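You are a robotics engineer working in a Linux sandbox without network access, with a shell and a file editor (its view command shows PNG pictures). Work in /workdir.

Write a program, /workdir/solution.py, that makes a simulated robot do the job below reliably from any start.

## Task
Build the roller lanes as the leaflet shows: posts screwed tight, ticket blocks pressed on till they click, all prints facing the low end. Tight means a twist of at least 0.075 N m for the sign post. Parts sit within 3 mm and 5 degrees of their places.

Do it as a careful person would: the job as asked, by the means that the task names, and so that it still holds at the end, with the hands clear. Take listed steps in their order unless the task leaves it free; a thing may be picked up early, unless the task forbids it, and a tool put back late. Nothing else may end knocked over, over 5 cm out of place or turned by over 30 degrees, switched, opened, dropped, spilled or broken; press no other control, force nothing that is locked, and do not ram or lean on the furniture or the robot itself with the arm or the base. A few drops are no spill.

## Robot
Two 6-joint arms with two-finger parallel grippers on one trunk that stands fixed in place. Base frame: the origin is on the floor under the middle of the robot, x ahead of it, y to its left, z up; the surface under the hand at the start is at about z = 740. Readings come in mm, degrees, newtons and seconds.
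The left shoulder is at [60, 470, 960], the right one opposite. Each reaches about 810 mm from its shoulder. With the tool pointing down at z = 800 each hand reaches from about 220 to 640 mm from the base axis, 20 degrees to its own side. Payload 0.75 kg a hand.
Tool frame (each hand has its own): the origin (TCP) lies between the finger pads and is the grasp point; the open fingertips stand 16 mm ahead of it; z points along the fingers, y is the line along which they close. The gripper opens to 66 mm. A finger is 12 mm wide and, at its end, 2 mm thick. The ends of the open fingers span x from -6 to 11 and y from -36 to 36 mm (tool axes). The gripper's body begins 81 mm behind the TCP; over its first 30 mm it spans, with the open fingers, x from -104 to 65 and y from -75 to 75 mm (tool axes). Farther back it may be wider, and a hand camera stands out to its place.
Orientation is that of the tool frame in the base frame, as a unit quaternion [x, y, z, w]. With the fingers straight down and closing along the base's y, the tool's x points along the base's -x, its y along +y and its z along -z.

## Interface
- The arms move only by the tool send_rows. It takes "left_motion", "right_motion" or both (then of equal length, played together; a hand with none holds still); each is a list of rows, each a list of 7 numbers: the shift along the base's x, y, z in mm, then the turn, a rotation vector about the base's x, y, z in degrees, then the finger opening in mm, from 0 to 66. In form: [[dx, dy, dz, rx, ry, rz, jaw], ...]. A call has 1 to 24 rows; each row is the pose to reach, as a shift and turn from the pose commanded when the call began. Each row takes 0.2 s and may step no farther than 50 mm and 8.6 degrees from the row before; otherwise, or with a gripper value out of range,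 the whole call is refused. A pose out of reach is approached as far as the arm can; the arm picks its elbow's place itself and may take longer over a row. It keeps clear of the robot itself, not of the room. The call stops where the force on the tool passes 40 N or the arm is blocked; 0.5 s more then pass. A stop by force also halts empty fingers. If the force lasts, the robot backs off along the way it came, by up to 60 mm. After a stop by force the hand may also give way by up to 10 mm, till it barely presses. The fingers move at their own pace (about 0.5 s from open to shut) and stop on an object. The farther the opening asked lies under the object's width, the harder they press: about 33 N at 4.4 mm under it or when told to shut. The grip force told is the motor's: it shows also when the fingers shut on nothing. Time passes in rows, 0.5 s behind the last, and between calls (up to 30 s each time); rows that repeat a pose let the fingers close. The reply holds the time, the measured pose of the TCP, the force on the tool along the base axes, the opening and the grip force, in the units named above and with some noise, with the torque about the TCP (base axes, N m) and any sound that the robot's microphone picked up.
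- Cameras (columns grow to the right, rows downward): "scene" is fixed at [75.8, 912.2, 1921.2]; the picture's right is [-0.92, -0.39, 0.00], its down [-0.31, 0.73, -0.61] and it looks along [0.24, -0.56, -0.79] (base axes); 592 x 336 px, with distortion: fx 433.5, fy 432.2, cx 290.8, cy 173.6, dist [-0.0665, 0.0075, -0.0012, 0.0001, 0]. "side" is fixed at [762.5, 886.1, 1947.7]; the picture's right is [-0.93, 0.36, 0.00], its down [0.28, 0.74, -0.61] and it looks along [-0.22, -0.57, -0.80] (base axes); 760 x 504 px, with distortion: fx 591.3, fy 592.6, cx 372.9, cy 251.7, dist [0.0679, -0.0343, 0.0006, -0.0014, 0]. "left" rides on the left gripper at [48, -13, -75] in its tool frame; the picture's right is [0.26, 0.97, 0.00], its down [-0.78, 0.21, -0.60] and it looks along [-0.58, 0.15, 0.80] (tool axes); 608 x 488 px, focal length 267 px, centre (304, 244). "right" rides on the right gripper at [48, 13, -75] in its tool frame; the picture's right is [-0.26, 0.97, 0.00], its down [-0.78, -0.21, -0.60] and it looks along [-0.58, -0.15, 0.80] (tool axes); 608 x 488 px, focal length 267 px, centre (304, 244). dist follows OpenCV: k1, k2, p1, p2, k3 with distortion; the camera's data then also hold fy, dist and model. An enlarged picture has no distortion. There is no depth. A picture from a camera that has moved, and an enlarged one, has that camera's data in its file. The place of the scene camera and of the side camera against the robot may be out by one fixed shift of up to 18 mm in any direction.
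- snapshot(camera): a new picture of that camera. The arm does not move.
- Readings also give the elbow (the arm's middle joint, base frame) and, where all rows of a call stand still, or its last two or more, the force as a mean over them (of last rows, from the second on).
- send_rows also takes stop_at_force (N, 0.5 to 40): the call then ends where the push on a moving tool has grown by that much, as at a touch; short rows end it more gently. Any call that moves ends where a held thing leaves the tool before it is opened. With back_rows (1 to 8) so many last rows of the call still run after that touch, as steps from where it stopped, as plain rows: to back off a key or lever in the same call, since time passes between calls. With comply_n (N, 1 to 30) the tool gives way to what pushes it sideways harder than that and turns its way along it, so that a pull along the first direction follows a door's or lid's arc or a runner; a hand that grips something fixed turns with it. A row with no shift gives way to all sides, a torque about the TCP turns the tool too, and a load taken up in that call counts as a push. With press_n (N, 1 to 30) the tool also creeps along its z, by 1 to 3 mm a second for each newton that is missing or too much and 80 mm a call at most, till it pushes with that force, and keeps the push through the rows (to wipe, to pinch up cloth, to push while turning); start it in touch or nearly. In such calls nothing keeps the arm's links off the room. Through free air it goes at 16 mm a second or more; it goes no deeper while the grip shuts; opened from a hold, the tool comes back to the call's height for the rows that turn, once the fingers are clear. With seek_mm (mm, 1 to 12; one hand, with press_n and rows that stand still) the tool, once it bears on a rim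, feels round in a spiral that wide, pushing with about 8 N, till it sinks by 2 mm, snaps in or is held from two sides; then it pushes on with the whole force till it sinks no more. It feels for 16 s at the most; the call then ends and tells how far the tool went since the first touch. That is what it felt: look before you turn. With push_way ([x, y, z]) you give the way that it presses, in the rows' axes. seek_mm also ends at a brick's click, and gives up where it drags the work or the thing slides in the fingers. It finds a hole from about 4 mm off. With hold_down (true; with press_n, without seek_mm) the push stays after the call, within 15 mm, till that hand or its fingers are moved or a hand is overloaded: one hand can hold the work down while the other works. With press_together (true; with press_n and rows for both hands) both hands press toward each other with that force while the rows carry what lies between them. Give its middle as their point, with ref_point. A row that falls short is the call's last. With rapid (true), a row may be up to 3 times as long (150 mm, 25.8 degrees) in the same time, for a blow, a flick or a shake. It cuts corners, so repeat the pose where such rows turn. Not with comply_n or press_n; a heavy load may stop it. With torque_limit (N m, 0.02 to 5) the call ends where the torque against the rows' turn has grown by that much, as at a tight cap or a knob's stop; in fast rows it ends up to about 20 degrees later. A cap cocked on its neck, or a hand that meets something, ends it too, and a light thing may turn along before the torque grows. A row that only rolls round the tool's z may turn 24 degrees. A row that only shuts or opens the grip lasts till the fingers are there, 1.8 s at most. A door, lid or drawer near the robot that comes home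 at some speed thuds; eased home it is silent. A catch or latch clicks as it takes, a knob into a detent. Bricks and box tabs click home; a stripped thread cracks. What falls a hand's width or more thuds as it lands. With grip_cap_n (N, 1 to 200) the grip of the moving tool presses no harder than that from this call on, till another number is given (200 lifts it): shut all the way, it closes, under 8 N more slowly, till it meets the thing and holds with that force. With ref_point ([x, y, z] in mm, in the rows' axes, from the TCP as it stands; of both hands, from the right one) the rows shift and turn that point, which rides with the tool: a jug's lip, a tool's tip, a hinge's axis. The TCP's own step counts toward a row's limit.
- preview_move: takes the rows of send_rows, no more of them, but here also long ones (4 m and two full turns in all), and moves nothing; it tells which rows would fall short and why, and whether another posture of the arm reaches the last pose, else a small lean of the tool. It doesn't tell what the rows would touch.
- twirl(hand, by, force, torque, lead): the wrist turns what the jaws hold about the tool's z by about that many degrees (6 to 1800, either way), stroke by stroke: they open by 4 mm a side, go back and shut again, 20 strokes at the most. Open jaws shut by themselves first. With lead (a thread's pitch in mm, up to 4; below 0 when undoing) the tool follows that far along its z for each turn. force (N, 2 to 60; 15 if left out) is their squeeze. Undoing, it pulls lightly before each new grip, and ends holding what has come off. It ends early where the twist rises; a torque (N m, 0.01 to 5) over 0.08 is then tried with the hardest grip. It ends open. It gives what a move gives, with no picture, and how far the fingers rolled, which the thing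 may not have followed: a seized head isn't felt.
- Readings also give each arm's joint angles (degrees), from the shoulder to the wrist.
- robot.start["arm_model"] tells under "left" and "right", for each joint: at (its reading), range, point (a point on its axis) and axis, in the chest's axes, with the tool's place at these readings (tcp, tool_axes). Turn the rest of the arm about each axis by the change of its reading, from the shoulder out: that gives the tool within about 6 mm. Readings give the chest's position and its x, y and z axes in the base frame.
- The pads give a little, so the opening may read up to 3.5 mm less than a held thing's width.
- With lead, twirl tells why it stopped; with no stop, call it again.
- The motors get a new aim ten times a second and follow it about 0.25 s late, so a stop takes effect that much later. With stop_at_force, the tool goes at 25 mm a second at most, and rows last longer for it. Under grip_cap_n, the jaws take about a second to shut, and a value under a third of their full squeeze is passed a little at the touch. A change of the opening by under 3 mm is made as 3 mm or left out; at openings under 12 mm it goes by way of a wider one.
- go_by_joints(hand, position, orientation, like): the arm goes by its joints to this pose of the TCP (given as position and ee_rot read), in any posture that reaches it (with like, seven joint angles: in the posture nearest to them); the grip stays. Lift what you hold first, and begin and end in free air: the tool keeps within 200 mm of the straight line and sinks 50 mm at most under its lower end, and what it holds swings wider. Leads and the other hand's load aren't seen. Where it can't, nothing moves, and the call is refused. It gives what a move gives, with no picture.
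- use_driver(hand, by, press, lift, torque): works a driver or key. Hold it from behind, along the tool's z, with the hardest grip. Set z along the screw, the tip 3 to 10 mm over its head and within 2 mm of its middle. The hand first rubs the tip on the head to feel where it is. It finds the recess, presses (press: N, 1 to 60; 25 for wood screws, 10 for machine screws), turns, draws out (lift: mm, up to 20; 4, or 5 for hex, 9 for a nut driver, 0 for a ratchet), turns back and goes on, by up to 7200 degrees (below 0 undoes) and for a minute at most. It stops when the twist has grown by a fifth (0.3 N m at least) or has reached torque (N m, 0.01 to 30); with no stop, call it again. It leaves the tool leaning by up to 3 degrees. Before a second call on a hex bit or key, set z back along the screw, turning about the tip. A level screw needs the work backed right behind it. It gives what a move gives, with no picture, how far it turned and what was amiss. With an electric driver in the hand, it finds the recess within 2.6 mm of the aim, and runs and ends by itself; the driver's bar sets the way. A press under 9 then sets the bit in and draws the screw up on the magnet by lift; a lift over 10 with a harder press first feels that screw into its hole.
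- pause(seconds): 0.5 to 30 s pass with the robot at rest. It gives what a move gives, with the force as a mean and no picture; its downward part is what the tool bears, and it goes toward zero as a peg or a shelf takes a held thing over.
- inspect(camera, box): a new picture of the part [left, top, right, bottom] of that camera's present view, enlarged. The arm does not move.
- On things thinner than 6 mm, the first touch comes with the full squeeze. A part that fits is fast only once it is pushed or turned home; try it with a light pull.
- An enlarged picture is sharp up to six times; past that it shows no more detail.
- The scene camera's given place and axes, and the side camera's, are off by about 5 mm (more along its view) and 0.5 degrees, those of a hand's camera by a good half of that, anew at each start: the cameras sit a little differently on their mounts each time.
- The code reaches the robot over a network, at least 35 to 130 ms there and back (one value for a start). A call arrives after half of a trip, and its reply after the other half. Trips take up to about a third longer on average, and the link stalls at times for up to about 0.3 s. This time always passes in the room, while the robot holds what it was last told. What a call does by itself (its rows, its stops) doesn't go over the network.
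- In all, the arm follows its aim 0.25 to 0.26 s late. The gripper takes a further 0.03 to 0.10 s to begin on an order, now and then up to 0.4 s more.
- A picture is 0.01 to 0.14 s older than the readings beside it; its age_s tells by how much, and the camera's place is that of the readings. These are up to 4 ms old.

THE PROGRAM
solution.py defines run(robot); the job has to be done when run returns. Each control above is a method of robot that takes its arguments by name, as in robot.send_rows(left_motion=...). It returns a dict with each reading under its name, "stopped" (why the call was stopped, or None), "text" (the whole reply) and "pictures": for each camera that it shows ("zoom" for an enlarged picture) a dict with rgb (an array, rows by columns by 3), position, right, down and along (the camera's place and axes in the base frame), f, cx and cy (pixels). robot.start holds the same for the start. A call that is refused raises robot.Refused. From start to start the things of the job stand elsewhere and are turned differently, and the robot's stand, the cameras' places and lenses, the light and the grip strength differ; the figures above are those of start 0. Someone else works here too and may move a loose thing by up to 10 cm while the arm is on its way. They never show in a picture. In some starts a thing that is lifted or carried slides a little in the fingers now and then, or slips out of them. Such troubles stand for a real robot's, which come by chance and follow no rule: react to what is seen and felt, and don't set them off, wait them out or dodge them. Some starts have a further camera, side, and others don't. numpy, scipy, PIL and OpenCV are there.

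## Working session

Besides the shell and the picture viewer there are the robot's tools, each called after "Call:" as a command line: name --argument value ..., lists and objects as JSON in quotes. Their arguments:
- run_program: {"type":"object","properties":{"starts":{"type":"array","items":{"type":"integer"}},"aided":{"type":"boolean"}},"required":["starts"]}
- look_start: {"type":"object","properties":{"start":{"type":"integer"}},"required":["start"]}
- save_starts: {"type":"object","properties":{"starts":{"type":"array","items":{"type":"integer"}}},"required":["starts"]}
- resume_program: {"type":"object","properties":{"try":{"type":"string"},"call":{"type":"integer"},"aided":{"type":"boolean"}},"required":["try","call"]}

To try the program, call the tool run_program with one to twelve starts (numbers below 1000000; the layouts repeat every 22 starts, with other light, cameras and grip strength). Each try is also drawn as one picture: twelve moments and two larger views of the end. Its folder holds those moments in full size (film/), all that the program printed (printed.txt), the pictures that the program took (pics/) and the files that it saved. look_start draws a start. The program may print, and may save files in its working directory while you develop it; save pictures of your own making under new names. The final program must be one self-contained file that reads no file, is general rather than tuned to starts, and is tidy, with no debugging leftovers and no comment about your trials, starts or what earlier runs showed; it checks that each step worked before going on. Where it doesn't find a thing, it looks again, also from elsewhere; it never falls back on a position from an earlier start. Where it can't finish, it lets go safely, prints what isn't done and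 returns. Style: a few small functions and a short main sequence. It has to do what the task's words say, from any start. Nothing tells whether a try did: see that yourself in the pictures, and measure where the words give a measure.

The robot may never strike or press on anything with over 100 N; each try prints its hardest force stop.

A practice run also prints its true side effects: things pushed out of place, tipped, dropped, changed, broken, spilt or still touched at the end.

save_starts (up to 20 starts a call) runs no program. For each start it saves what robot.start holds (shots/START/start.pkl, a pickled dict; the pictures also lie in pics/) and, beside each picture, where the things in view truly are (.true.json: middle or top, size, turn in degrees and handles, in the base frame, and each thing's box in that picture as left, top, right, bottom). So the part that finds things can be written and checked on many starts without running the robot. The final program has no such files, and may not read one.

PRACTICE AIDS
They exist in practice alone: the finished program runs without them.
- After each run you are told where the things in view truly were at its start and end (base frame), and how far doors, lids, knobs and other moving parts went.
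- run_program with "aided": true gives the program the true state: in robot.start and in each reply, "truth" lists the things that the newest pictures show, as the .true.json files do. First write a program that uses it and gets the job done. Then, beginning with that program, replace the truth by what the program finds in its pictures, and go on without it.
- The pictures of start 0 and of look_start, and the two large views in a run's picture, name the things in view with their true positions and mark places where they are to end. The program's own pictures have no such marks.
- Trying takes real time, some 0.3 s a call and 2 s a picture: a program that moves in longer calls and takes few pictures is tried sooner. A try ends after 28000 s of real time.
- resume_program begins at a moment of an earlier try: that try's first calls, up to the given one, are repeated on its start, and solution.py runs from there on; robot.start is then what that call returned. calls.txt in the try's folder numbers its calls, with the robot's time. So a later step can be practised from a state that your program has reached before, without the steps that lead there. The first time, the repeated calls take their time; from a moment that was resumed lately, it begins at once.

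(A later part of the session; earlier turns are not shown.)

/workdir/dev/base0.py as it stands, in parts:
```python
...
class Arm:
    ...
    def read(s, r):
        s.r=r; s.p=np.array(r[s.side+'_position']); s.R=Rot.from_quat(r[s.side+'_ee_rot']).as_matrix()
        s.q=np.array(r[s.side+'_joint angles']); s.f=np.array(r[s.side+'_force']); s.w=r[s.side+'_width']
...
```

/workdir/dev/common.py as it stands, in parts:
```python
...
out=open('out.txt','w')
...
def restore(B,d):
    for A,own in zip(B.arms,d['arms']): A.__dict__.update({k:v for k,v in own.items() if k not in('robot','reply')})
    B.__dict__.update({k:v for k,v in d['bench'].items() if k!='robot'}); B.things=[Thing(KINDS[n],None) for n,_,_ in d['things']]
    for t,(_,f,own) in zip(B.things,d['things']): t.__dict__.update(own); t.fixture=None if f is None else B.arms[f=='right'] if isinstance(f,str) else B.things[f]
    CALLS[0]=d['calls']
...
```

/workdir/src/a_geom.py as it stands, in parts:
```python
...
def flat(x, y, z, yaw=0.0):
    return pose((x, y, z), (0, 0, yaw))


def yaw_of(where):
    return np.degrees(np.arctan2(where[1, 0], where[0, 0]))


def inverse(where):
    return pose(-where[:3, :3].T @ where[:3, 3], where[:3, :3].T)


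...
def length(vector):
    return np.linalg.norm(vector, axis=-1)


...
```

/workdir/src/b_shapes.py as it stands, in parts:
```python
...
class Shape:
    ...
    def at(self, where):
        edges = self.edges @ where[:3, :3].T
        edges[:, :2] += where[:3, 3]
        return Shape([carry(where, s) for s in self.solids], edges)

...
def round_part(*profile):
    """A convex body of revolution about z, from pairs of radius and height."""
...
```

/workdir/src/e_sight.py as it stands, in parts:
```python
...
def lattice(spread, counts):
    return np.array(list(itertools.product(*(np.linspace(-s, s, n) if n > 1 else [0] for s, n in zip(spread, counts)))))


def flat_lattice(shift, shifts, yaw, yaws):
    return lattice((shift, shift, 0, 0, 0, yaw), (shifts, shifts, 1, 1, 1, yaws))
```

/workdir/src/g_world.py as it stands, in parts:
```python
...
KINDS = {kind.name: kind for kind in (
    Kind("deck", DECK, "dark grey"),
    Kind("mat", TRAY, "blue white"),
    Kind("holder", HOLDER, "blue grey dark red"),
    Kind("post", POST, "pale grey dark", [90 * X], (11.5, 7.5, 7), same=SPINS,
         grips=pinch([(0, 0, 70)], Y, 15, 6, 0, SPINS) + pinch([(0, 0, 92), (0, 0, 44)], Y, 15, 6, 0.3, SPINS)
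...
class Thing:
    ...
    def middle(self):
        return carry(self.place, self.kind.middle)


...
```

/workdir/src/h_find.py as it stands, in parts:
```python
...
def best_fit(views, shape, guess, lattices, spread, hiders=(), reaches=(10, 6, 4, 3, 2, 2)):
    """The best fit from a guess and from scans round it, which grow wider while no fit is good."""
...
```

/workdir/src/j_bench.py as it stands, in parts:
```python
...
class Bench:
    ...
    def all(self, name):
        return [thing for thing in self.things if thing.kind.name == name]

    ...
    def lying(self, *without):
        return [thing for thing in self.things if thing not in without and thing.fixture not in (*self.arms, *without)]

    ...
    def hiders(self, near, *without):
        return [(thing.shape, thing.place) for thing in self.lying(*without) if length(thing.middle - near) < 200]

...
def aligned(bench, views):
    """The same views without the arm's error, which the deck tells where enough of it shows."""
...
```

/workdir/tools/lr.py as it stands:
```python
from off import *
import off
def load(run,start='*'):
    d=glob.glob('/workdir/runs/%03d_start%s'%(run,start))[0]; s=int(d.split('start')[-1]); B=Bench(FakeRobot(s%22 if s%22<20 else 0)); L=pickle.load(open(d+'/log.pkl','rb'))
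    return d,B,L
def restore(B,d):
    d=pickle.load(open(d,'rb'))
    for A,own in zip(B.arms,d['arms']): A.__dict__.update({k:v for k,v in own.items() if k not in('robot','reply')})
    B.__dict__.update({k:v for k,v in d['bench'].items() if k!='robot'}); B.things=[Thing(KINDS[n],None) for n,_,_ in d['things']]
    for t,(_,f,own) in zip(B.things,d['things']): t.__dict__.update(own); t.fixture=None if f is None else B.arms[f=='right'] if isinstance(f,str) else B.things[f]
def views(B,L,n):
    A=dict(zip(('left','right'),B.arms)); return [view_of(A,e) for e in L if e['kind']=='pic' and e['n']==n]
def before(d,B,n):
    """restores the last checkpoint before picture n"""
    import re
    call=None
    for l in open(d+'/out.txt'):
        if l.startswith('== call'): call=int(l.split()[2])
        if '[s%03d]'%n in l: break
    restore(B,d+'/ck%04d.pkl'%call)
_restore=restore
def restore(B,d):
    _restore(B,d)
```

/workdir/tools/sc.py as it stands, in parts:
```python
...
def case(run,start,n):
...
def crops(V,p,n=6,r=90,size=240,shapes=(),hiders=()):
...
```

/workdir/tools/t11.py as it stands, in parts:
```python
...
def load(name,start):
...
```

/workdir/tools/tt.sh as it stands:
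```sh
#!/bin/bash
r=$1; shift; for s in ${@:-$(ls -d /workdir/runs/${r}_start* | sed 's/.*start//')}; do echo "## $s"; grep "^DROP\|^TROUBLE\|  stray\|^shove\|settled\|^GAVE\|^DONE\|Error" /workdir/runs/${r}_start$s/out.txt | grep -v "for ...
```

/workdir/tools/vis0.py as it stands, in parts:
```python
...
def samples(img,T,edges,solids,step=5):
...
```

View /workdir/tmp/m.jpg

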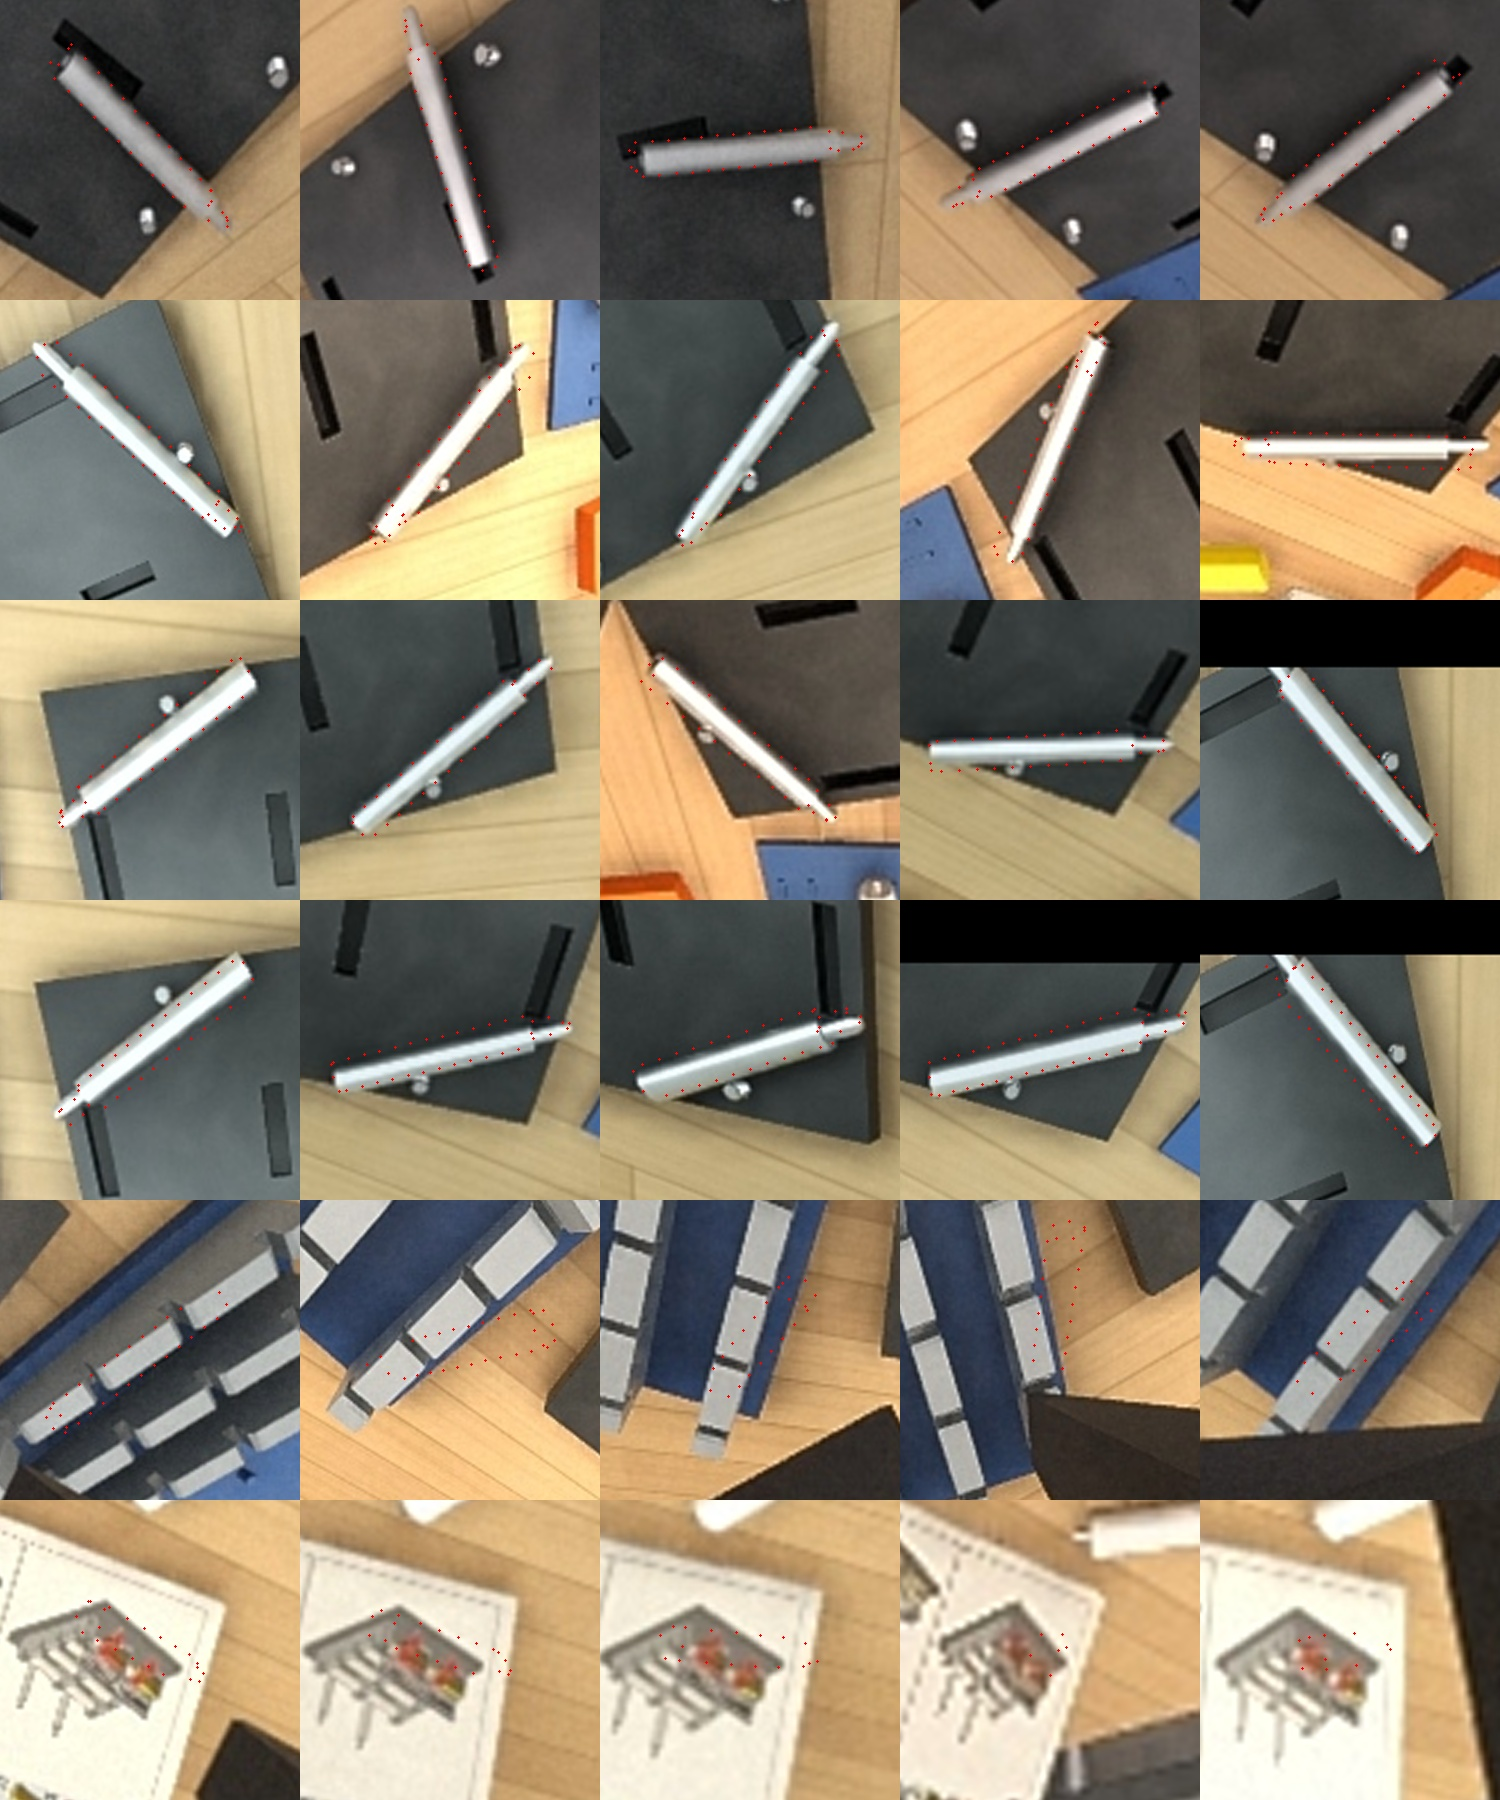

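```bash
cd /workdir/tools; grep -o '"name": "sign post"[^}]*' ../shots/0/pics/*scene.true.json | head -2; cat > t151.py <<'E'
"""post radius sweep"""
from sc import *
CASES=[(51,34,28),(51,42,35),(51,42,40)]
for c in CASES:
    B,V=case(*c); L=pickle.load(open('/workdir/runs/%03d_start%d/log.pkl'%c[:2],'rb'))
    place=[e for e in L if e['kind']=='show' and e['n']==c[2]][0]['places'][0]; del L
    kind=KINDS['post']; V=aligned(B,V); hid=[(t.shape,t.place) for t in B.lying()]
    near=sorted(V,key=lambda v:len(v.samples(kind.shape,place,hid)[0]))[-8:]
    for r,r2,top in [(7.5,4,100),(7,4,100),(6.5,4,100),(6,4,100),(6.5,3.5,100),(6.5,3,100),(6.5,3.5,99),(6.5,3.5,101)]:
        S=round_part((r, 0), (r, top)) + round_part((r2, top), (r2, 115.5), (r2-1.5, 119))
        F=[best_fit([v],S,place,[lattice((4,4,4,0,0,0),(5,5,5,1,1,1))],(3,3,3,2,2,2),hid,(5,3,2)) for v in near]
        print(c,r,r2,top,'%.2f'%np.mean([f.share for f in F]),np.array([f.share for f in F]),flush=True)
E
time python3 t151.py
```

```text
"name": "sign post", "centre": [439.0, -304.0, 815.0], "size": [15.0, 15.0, 119.0], "yaw": -82.0, "tilt": 0, "foot_top_z": [756.0, 875.0], "box": [320, 76, 327, 102]
(51, 34, 28) 7.5 4 100 0.70 [0.77 0.84 0.59 0.69 0.64 0.83 0.58 0.62]
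(51, 34, 28) 7 4 100 0.72 [0.84 0.85 0.62 0.44 0.68 0.94 0.51 0.88]
(51, 34, 28) 6.5 4 100 0.76 [0.93 0.9  0.61 0.61 0.8  0.86 0.53 0.83]
(51, 34, 28) 6 4 100 0.75 [0.83 0.91 0.62 0.63 0.81 0.69 0.64 0.89]
(51, 34, 28) 6.5 3.5 100 0.77 [0.87 0.88 0.62 0.6  0.85 0.86 0.57 0.88]
(51, 34, 28) 6.5 3 100 0.77 [0.87 0.93 0.61 0.62 0.82 0.84 0.56 0.91]
(51, 34, 28) 6.5 3.5 99 0.75 [0.87 0.9  0.66 0.56 0.78 0.83 0.54 0.86]
(51, 34, 28) 6.5 3.5 101 0.76 [0.91 0.86 0.6  0.61 0.83 0.86 0.58 0.83]
(51, 42, 35) 7.5 4 100 0.67 [0.69 0.67 0.61 0.64 0.66 0.65 0.68 0.8 ]
(51, 42, 35) 7 4 100 0.64 [0.63 0.75 0.62 0.67 0.61 0.69 0.6  0.56]
(51, 42, 35) 6.5 4 100 0.79 [0.62 0.86 0.8  0.71 0.67 0.85 0.86 0.97]
(51, 42, 35) 6 4 100 0.84 [0.66 0.86 0.81 0.87 0.68 0.91 0.92 1.  ]
(51, 42, 35) 6.5 3.5 100 0.79 [0.67 0.89 0.73 0.75 0.65 0.86 0.85 0.91]
(51, 42, 35) 6.5 3 100 0.79 [0.68 0.9  0.79 0.7  0.63 0.85 0.85 0.91]
(51, 42, 35) 6.5 3.5 99 0.78 [0.62 0.85 0.73 0.77 0.65 0.91 0.84 0.89]
(51, 42, 35) 6.5 3.5 101 0.79 [0.69 0.86 0.73 0.73 0.69 0.86 0.89 0.91]
(51, 42, 40) 7.5 4 100 0.60 [0.61 0.55 0.67 0.59 0.69 0.6  0.55 0.53]
(51, 42, 40) 7 4 100 0.57 [0.56 0.66 0.52 0.62 0.56 0.59 0.54 0.53]
(51, 42, 40) 6.5 4 100 0.71 [0.58 0.65 0.61 0.88 0.71 0.74 0.49 1.  ]
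(51, 42, 40) 6 4 100 0.84 [0.7  0.84 0.62 0.88 0.94 0.91 0.86 1.  ]
(51, 42, 40) 6.5 3.5 100 0.77 [0.69 0.87 0.53 0.94 0.78 0.79 0.61 0.91]
(51, 42, 40) 6.5 3 100 0.77 [0.69 0.87 0.55 0.97 0.8  0.79 0.58 0.89]
(51, 42, 40) 6.5 3.5 99 0.76 [0.63 0.81 0.56 0.97 0.8  0.82 0.61 0.89]
(51, 42, 40) 6.5 3.5 101 0.75 [0.62 0.83 0.52 0.94 0.82 0.79 0.55 0.94]
real	0m11.157s
user	0m11.056s
sys	0m0.271s
```

```bash
cd /workdir/tools; grep -h "  stroke [0-9]" ../runs/051_start*/out.txt | grep -o " w [0-9.]*" | awk '{printf "%.1f\n", int($2*2+0.5)/2}' | sort -n | uniq -c | tr '\n' ' '; echo; for k in "held post" "seat post" "foot" "part post"; do echo -n "$k: "; grep -h "^  $k" ../runs/0{48,51}_start*/out.txt | grep -o " 0\.[0-9][0-9] \| 1\.00 " | head -60 | tr -d '\n'; echo; done
cat > t152.py <<'E'
from sc import *
B,V=case(51,42,40); 
a=crops(V,np.array([503,227,768.]),6,70,420); 
B,V=case(51,34,28); b=crops(V,np.array([568,73,768.]),3,70,420)
cv2.imwrite('../tmp/m.jpg',np.vstack([a[:,:1260],a[:,1260:],b]))
E
python3 t152.py
```

```text
     85 13.5      57 14.0 
held post:  0.79  0.37  0.29  0.86  0.47  0.77  0.76  0.46  0.08  0.79  0.25  0.91  0.16  0.22  0.63  0.88  0.65  0.58  0.85  0.15  0.59  0.06  0.95  0.09  0.25  0.66  0.80  0.72  0.07  0.88  0.35  0.94  0.39  0.91  0.80  0.14  0.68  0.91  0.34  0.53  0.19  0.88  0.77  0.74  0.24  0.82  0.74  0.33  0.58  0.85  0.92  0.31  0.84  0.76  0.39  0.32  0.81  0.11  0.72  0.38 
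seat post:  0.89  0.29  0.12  0.93  0.26  0.24  0.83  0.09  0.12  0.28  0.86  0.03  0.90  0.27  0.84  0.42  0.91  0.14  0.29  0.32  0.89  0.29  0.88  0.83  0.02  0.84  0.05  0.93  0.11  0.81  0.07  0.67  0.25  0.84  0.88  0.05  0.05  0.82  0.08  0.95  0.05  0.88  0.39  0.16  0.17  0.80  0.57  0.79  0.07  0.82  0.09  0.80  0.05  0.32  0.90  0.26  0.16  0.89  0.04  0.18 
foot:  0.80  0.72  0.04  0.82  0.88  0.84  0.08  0.85  0.87  0.54  0.81  0.24  0.79  0.22  0.86  0.66  0.75  0.72  0.28 
part post:  0.90  0.46  0.61  0.71  0.01  0.03  0.01  0.32  0.27  0.03  0.87  0.35  0.39  0.83  0.41  0.85  0.29  0.87  0.05  0.86  0.97  0.74  0.31  0.88  0.24 
```

View /workdir/tmp/m.jpg

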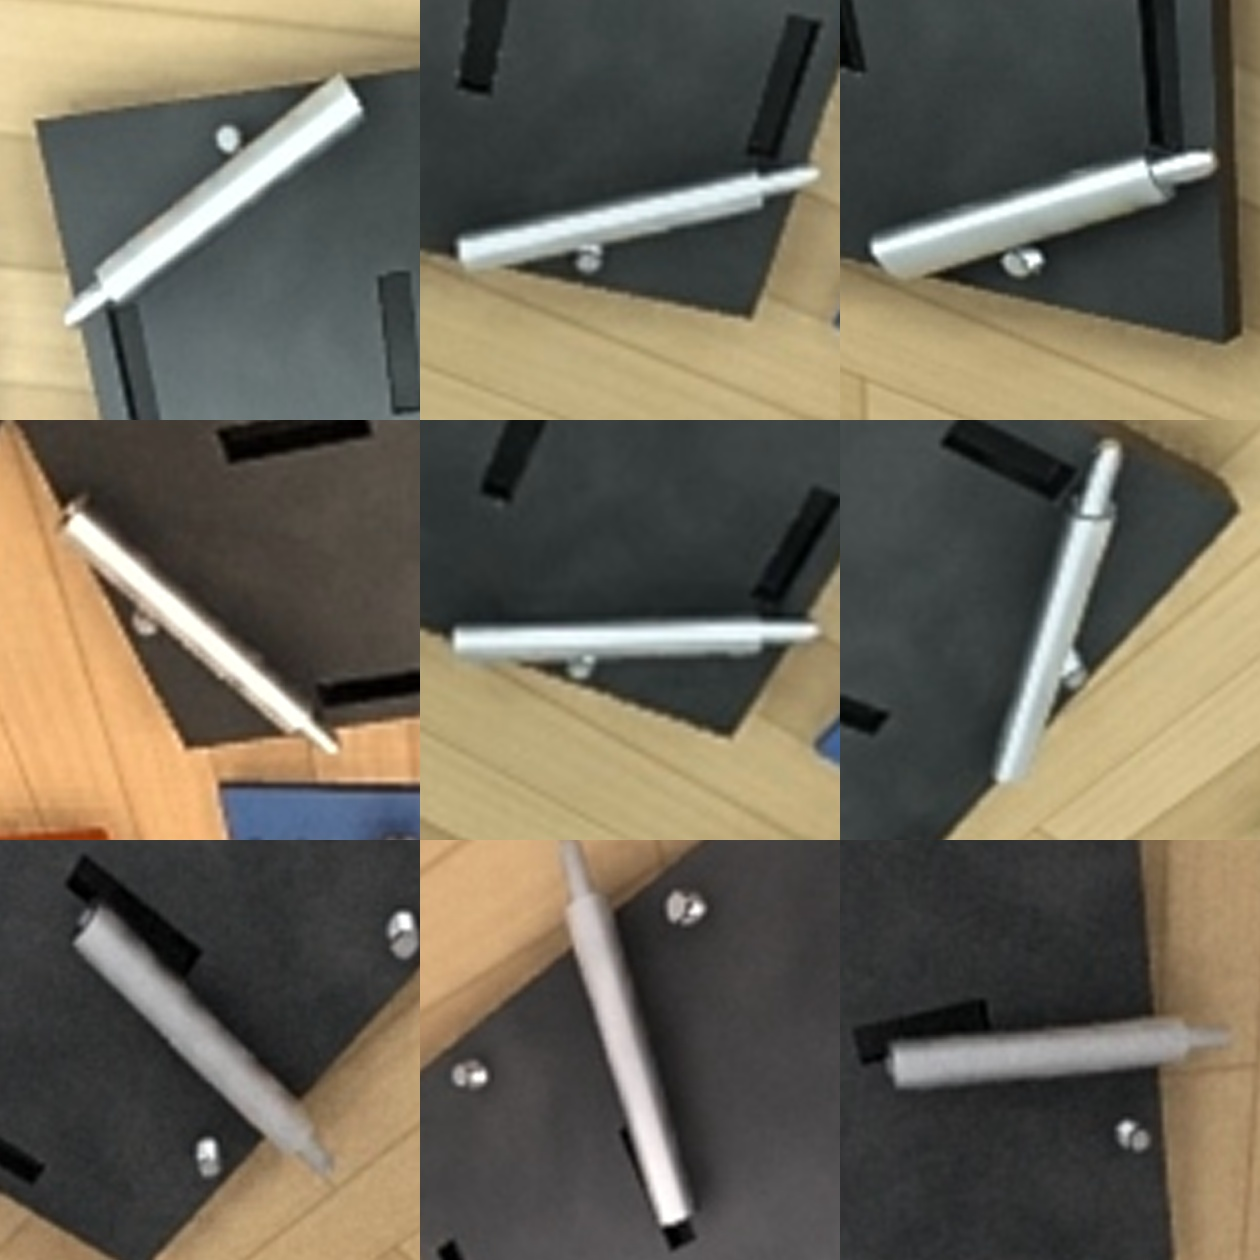

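```bash
cd /workdir/tools; ls ../runs/*/log.pkl | sed 's/..\/runs\///; s/.log.pkl//' | tr '\n' ' ' | cut -c1-1500; cat > t153.py <<'E'
"""post radius sweep in close views"""
from sc import *
rows=[]
for f in sorted(glob.glob('/workdir/runs/0[45]*/log.pkl')):
    d=os.path.dirname(f); txt=open(d+'/out.txt').read(); ms=re.findall(r'  part post ([\d.]+) .*\n    \[s(\d+)\]',txt)
    if not ms: continue
    run,start=map(int,re.search(r'(\d+)_start(\d+)',d).groups()); d,B,L=load(run,start)
    for sh,n in ms:
        n=int(n); before(d,B,n); v=views(B,L,n)[-1]; p=[e for e in L if e['kind']=='show' and e['n']==n][0]['places'][0]
        th=[t for t in B.all('post') if length(t.middle-p[:3,3])<15]
        if not th: continue
        t=th[0]; res=[]
        for r,r2 in [(7.5,4),(7,3.7),(6.3,3.5)]:
            t.shape=round_part((r, 0), (r, 100)) + round_part((r2, 100), (r2, 115.5), (r2-1.5, 119))
            guess = flat(*t.middle, yaw_of(t.place)); shape = t.shape.at(inverse(guess) @ t.place)
            fit = best_fit([v], shape, guess, [flat_lattice(10, 11, 8, 5)], (4, 4, 2.5, 1.5, 1.5, 4), B.hiders(t.middle,t), (8, 5, 3, 2, 2)); res.append(fit.share)
        print(run,start,n,sh,t.middle.round(),np.array(res),flush=True); rows.append(crops([v],t.middle,1,70,300,[(shape,fit.place)]))
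rows+=[0*rows[0]]*(-len(rows)%4); cv2.imwrite('../tmp/m.jpg',np.vstack([np.hstack(rows[k:k+4]) for k in range(0,len(rows),4)]))
E
time python3 t153.py
```

```text
004_start0 005_start0 005_start2 006_start0 007_start0 008_start12 009_start12 010_start12 011_start12 012_start1 013_start1 014_start1 015_start1 016_start1 017_start1 018_start1 019_start1 020_start0 020_start1 020_start2 020_start3 020_start4 020_start5 020_start6 020_start7 020_start8 020_start9 021_start10 021_start11 021_start12 021_start13 021_start14 021_start15 021_start16 021_start17 021_start18 021_start19 022_start0 023_start4 024_start4 026_start4 027_start13 028_start13 029_start14 029_start16 029_start2 029_start4 030_start0 030_start1 031_start0 031_start11 031_start12 031_start15 031_start17 031_start19 031_start2 031_start3 031_start5 031_start7 031_start9 032_start12 032_start18 032_start19 032_start2 032_start3 032_start33 032_start5 032_start9 033_start22 033_start23 033_start28 033_start30 033_start32 033_start35 033_start36 033_start38 036_start44 036_start45 036_start46 036_start49 036_start50 036_start52 036_start54 036_start56 051_start122 051_start27 051_start29 051_start34 051_start40 051_start42 051_start55 
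51 34 29 0.71 [569.  73. 768.] [0.71 0.63 0.81]
51 42 42 0.87 [504. 228. 771.] [0.84 0.74 0.49]
real	0m1.751s
user	0m1.818s
sys	0m0.111s
```

View /workdir/tmp/m.jpg

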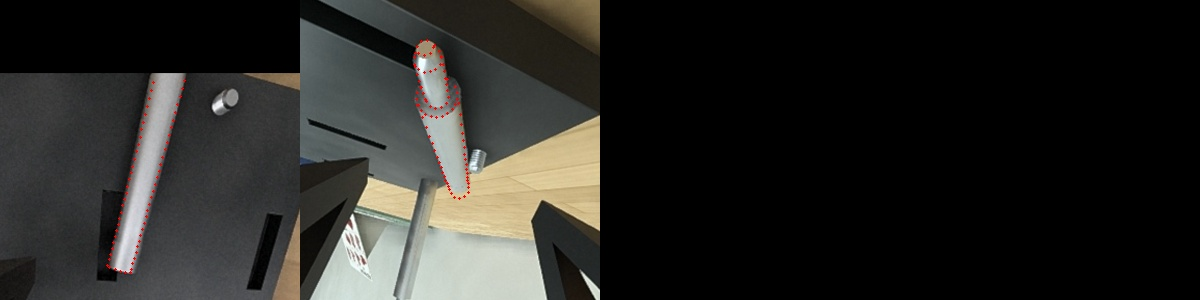

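```bash
cd /workdir/tools; sed -n '183,272p' ../runs/051_start34/out.txt | grep -v "align\|tint\|stage\|locate" | cut -c1-170
```

```text
  CENSUS 16 []
== call 379 clock 714.6 real 706 deck
plan post [568.76  73.22 768.28] 7.6 left [ 0 -8] [  7.74  -7.74   9.48 -29.36 -70.88 -38.26]
  part post 0.71 44 [-0.75  3.06  0.01  0.03  0.01 -1.64]
    [s029]
  at grip [-0.45  0.18 -0.23]
  shut F [-0.3  0.3  1.9] M [0.1, 0.18, 0.02] w 13.9 30.4  
  lifted F [-1.1  0.1 -5.1] M [-0.09, -0.16, -0.03] w 13.9 29.7  
  held post 0.88 56 [-1.5   1.19  0.35  1.99 -0.51 -0.48]
    [s030]
hand over inf 3.202608762789493 [ 330.     15.    985.     64.29 -111.35   33.47] [  -4.39   -4.39   71.94 -136.93  -56.72  -63.85]
  held post 0.94 61 [  6.55   0.39  -5.23  -0.02 -14.16  -0.31]
    [s031]
  part post 0.32 24 [ 0.27  0.03 -0.05 -0.1  -0.16  0.23]
    [s032]
TROUBLE the post is not where it was [('build', 2272), ('install', 1968), ('ready', 1937), ('hand_over', 1720), ('sight_part', 1574)]
    [s033]
    [s034]
  CENSUS 16 []
  held post 0.91 59 [-1.32 -0.07  2.13 -0.11  7.76  0.3 ]
    [s035]
  over [ 0.29 -0.21 -0.33] [ 0.13 -0.24 -0.08]
  lowered [-3.68  0.73 -1.87] F [0.9 0.3 3.6] M [0.06, 0.24, -0.11] w 13.9 30.2  
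  CENSUS 16 []
== call 453 clock 861.2 real 877 stock
spot 1.3988786873043877 -0.6011213126956123 [467.03  73.41 761.     0.     0.   -82.18] [467.03  73.41 761.     0.     0.   -82.18]
  CENSUS 16 []
== call 455 clock 868.6 real 898 deck
plan post [ 572.02 -314.73  815.5 ] 4.5 right [0 0] [   5.99   -1.61   71.94  -17.   -129.1    -7.93]
  fixture holder 1 0.90 757 [ 0.16  1.07  2.81  0.2   0.04 -0.11]
    [s036]
  at grip [ 1.1   0.06 -0.25]
  shut F [-6.5 -0.7  3. ] M [0.01, 0.09, 0.08] w 13.3 30.3  
  lifted F [ 0.2  0.1 -6.1] M [-0.11, -0.09, -0.17] w 13.3 29.5  
insert right 2.8
  held post 0.80 198 [ 0.14 -0.37  0.68 -0.27 -1.2  -0.36]
    [s037]
  fixture deck 2 0.92 241 [-0.97 -0.25  0.09  0.29 -0.3  -0.06]
    [s038]
  over [-0.14  0.26 -1.13] [-0.16 -0.09 -0.02]
  lowered [-1.03  0.27 -2.65] F [ 3.6  5.2 13.4] M [0.05, -0.01, -0.06] w 13.7 30.0  
  foot 0.81 [ 0.24 -0.73  3.1 ]
  fixture deck 2 0.84 372 [-0.14  0.56 -0.05  0.16 -0.44  0.08]
    [s039]
  seat post 0.82 53 [ 0.08 -0.08  0.95 -0.06  0.05  0.22]
    [s040]
  AUDIT deck [ 6.96  1.31  0.    0.    0.   -0.85] [('sign post', [48.0, 126.0, 63.0], -47.0, 0)]
== call 497 clock 944.9 real 971 post
stroke left 10 40.000000000000014
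  fixture deck 2 0.79 184 [-0.25 -0.9   0.77 -0.33  0.25  0.06]
    [s041]
  stroke 72 [0.34 1.15 0.63] [-0.35  0.98  1.21] F [-12.9   7.3   3.5] M [0.07, -0.41, 0.07] w 13.3 30.4  
  stroke 144 [-0.    0.63  0.32] [-0.37  1.04  0.41] F [-11.6   5.3   2.8] M [-0.02, -0.26, 0.07] w 13.3 30.1  
  stroke 216 [ 0.06 -0.16  0.68] [-0.22  0.7   0.75] F [-12.7   6.1   4.4] M [0.07, -0.24, 0.14] w 13.7 29.9  
  stroke 288 [-0.07  0.4  -0.46] [-0.5   0.69 -0.73] F [-11.1   5.7   4.4] M [-0.07, -0.29, 0.11] w 13.7 30.3  
  stroke 360 [ 0.09 -0.53  0.28] [-0.59  0.16  0.17] F [-12.7   6.4   4.9] M [0.1, -0.23, 0.04] w 13.7 29.4  
  stroke 432 [-1.2  -0.09  0.06] [-0.78  0.46 -0.05] F [-10.7   4.3   3.2] M [-0.21, -0.28, 0.16] w 13.7 29.8  
  stroke 504 [ 1.25 -0.04  0.06] [-0.42 -0.62 -0.18] F [-14.6   8.    5.7] M [0.13, -0.22, 0.02] w 13.7 29.7  
  stroke 576 [-0.11 -0.09 -0.63] [-0.65  0.42 -0.56] F [-13.7   6.9   5.7] M [0.11, -0.2, 0.14] w 13.7 30.0  
  stroke 648 [0.36 0.62 0.63] [-0.69  0.15  0.72] F [-14.5   7.8   5.3] M [0.07, -0.2, 0.06] w 13.7 30.5  
  stroke 720 [ 0.27 -0.64  0.65] [-0.66 -0.21  0.88] F [-14.9   8.5   6. ] M [0.1, -0.24, 0.06] w 13.7 30.0  
  stroke 792 [-0.87  0.75 -0.57] [-0.91  1.04 -0.96] F [-13.8   6.    4.9] M [0.02, -0.27, 0.06] w 13.7 30.2  
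  stroke 864 [ 0.73  0.36 -0.24] [-0.51 -0.19  0.04] F [-13.7   8.5   6.4] M [-0.03, -0.22, 0.05] w 13.7 29.9  
  stroke 936 [0.02 0.05 0.04] [-0.6   0.03  0.39] F [-14.3   7.    5.8] M [0.11, -0.22, 0.07] w 13.7 29.9  
  stroke 1008 [-0.34  0.13  0.54] [-0.77  0.38  0.32] F [-14.1   8.    5.4] M [0.08, -0.22, 0.1] w 13.7 30.1  
  stroke 1080 [ 0.26 -0.81 -0.28] [-0.81  0.02  0.25] F [-13.2   7.2   3.6] M [-0.08, -0.25, 0.19] w 13.5 30.4  
  stroke 1152 [-0.27  0.82 -0.13] [-0.67 -0.12  0.6 ] F [-12.7   5.7   4.4] M [-0.04, -0.19, 0.2] w 13.5 30.2  
  stroke 1224 [ 0.67 -0.11 -0.41] [-1.04  0.64  0.53] F [-14.3   6.7   3.6] M [-0.09, -0.26, 0.17] w 13.5 30.0  
  stroke 1296 [-0.22  0.45  0.78] [-1.17  0.85  0.02] F [-14.    7.    5.2] M [-0.01, -0.28, 0.2] w 13.5 30.4  
  stroke 1368 [ 0.24  0.17 -0.31] [-0.65 -0.38  0.47] F [-12.9   6.    4.8] M [-0.02, -0.25, 0.22] w 13.7 30.0  
  fixture deck 2 0.90 280 [ 0.12  1.38  0.51 -0.05  0.17  0.01]
    [s042]
  seat post 0.88 79 [-0.22  0.39 -0.1   0.16  0.17  0.13]
    [s043]
  AUDIT deck [6.86 0.56 0.   0.   0.   0.07] [('sign post', [49.0, 126.0, 60.0], -47.0, 0)]
== call 592 clock 1133.5 real 1109 post
TROUBLE the post is out of reach [('build', 2272), ('install', 1965)]
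```

```bash
cd /workdir/tools; ./tt.sh 051 34 42 55 26; grep CENSUS ../runs/051_start55/out.txt | tail -2;  grep CENSUS ../runs/051_start34/out.txt | tail -2
```

```text
## 34
 settled [0.06 0.61 0.64] 23|DROP post (0, 80) 70| stray post 0.69 [568 73 768] [-0.1 0.08 0.12 0.51 0.69 0.51]|T the post is not where it was |T the post is out of reach | stray post 0.67 [880 754 752] [-0.1 -0.12 -0.09 0.67 0.29 0.18]|ValueError: a cannot be empty unless no samples are taken|
## 42
 settled [-0.46 0.21 0.37] 23|DROP post (0, 80) 90| stray roller 0.86 [288 270 752] [-0.19 0.29 -0.03 0.01 -0.28 -0.2 -0.1 -0.07 0.86 0.34]| stray post 0.56 [506 225 772] [-0.03 -0.04 -0.01 0.56 -1.09]|T no post is to be found | stray roller 0.83 [287 271 753 ] [-0.15 0.29 -0.04 -0.01 -0.28 -0.21 -0.11 -0.06 0.83 0.39]| stray post 0.54 [668 565 751 ] [-0.04 -0.1 0.01 0.54 -0.24 -1.01]|T no post is to be found | stray roller 0.89 [287 271 754] [-0.13 0.32 -0.04 0.03 -0.28 -0.26 -0.06 -0.09 0.89 0.4 ]| stray post 0.57 [686 727 747] [-0.01 -0.07 0.26 0.57 -0.25 -0.06]|T no post is to be found | stray roller 0.83 [287 271 752] [-0.02 -0.03 -0.05 -0.04 -0.16 -0.12 0.03 -0.06 0.83 0.83 0.46]| stray post 0.66 [503 228 771] [-0.13 -0.07 0.09 0.61 0.66 -2.11]| stray post 0.65 [839 779 747 ] [-0.1 -0.05 -0.04 0.65 0.58 0.54 0.44]|T the post is out of reach | stray roller 0.85 [287 271 753] [-0.1 0.04 0.09 -0.04 -0.17 -0.21 -0.1 -0.1 0.85 0.85 0.36]| stray post 0.70 [499 226 772] [-0.01 -0.15 0.11 0.65 0.7 -2.2 ]| stray post 0.62 [503 227 770] [-0.08 -0.14 0.06 0.57 0.53 0.62 0.38]|T the left arm was stopped: stopped in row 5 (left hand): the arm was blocked (hand on something outside)|GAVE UP|
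## 55
DROP post (-130, 0) 90| stray post 0.32 [392 237 785] [-0.03 -0.06 0.11 0.24 0.32]|T no post is to be found | stray post 0.36 [747 805 748] [ 0.02 -0.01 0.08 0.36]|T no post is to be found | stray post 0.64 [534 -97 806] [-0.12 -0.13 0.07 0.19 -0.51 0.64]| stray post 0.34 [529 -98 807] [-0.08 -0.1 0.03 0.34 0.34 0.28 -0.28]|T no post is to be found | stray post 0.68 [720 580 781] [-0.08 -0.1 0.1 0.21 0.68 0.67]| stray post 0.48 [719 574 786] [-0.13 -0.07 0.12 0.45 0.48 0.39 0.29]|T no post is to be found |GAVE UP|
## 26
DROP post (50, 70) 80| stray post 0.54 [522 69 771] [-0.03 -0.08 -0.02 0.4 0.54 0.2 ]|T no post is to be found | stray post 0.33 [685 796 749] [-0.09 -0.16 -0. 0.33 -0.4 -2.29]|T no post is to be found | stray post 0.37 [499 802 748] [-0.06 -0.14 0.08 0.37 -0.33 -1.6 ]|T no post is to be found | stray post 0.62 [521 69 769 ] [-0.02 -0.1 0.05 0.12 0.62 -0.95]|
  CENSUS 16 ['sign post 133,-108,53 (deck -315,-214,-708) yaw 132 tilt 90 off 914']
  CENSUS 16 ['sign post 133,-108,53 (deck -315,-214,-708) yaw 132 tilt 90 off 914']
  CENSUS 16 []
  CENSUS 16 []
```

```bash
cd /workdir/tools; cat ss.py | head -20; python3 - <<'E'
import cv2,numpy as np
ims=[cv2.imread('/workdir/runs/051_start%s.jpg'%n) for n in ('34/s031','34/s032','34/s035','42/s042')]
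ims=[cv2.resize(i,(608,488)) for i in ims]
cv2.imwrite('/workdir/tmp/m.jpg',np.vstack([np.hstack(ims[:2]),np.hstack(ims[2:])]))
E
grep -n "locate post" ../runs/051_start34/out.txt; grep -B3 -A8 "s042" ../runs/051_start42/out.txt | cut -c1-330
```

```text
import sys,glob,cv2,numpy as np
run=glob.glob('/workdir/runs/%03d_start%s'%(int(sys.argv[1].split(':')[0]),(sys.argv[1].split(':')+['*'])[1]))[0]; H=int(sys.argv[2]); W=1400
ims=[]
for n in sys.argv[3:]:
    for k in (range(int(n.split('-')[0]),int(n.split('-')[1])+1) if '-' in n else [int(n)]):
        im=cv2.imread(run+'/s%03d.jpg'%k)
        if im is None: continue
        im=cv2.resize(im,(im.shape[1]*H//im.shape[0],H),interpolation=cv2.INTER_AREA); cv2.putText(im,str(k),(4,18),0,.6,(0,255,255),2); ims.append(im[:,:W])
rows=[[]]
for im in ims:
    if sum(i.shape[1] for i in rows[-1])+im.shape[1]>W: rows.append([])
    rows[-1].append(im)
rows=[np.hstack(r) for r in rows]; w=max(r.shape[1] for r in rows)
cv2.imwrite('/workdir/tmp/m.jpg',np.vstack([np.pad(r,((0,0),(0,w-r.shape[1]),(0,0))) for r in rows]))
160:  locate post [0.67 0.68 0.67 0.61]
215:  locate post [0.78 0.93]
283:  locate post [0.7  0.68 0.69 0.57]
== call 760 clock 1811.8 real 2163 deck
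plan post [503.81 227.97 770.82] 5.0 left [-15 -20] [  -5.58   -1.49   46.99 -163.09  -21.47  -59.36]
  part post 0.87 76 [-0.39  1.08 -1.32  1.58  0.05  0.74]
    [s042]
  at grip [-3.18  0.63 -4.25]
  shut F [-3.4  1.6  5.7] M [0.06, -0.15, -0.01] w 21.6 32.8  
  lifted F [ 12.3  -1.5 -20.6] M [-0.13, -0.11, -0.02] w 21.6 33.1  
    <771> stops so far: 1 | stopped in row 5 (left hand): the arm was blocked (hand on something outside); the commanded pose is now the measured one
TROUBLE the left arm was stopped: stopped in row 5 (left hand): the arm was blocked (hand on something outside); the commanded pose is now the measured one [('build', 2272), ('install', 1966), ('pick', 1708), ('line', 394), ('follow', 384), ('send', 364), ('heed', 359)]
    [s043]
    [s044]
  CENSUS 16 []
```

View /workdir/tmp/m.jpg

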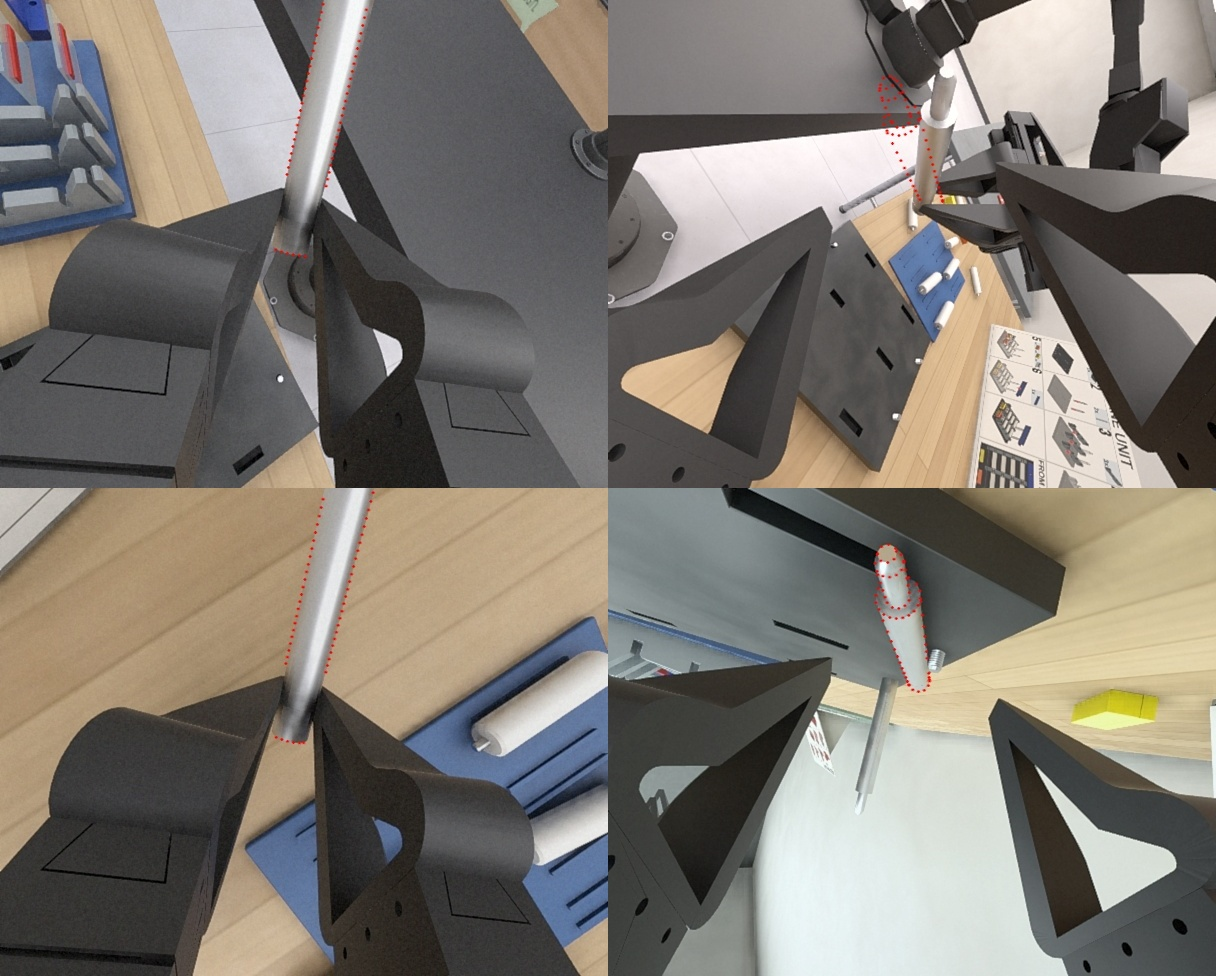

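```bash
cd /workdir/tools; cat > t154.py <<'E'
from sc import *
d,B,L=load(51,34); restore(B,d+'/tr0592.pkl' if os.path.exists(d+'/tr0592.pkl') else sorted(glob.glob(d+'/tr*.pkl'))[-1])
for t in B.all('post'): print(t.middle,t.place[:3,2],t.fixture,t.stray)
p=[t for t in B.all('post') if not t.fixture][0].middle
V=views(B,L,36)[:12]; W=views(B,L,46)[:12]
cv2.imwrite('../tmp/m.jpg',np.vstack([crops(V,p,4,150,330),crops(W,p,4,150,330)]))
E
python3 t154.py
```

```text
[860.14 147.87 748.07] [ 0.19 -0.98 -0.  ] None False
[598.91  44.55 820.5 ] [0. 0. 1.] <off.Thing object at 0x7fae97b84440> False
```

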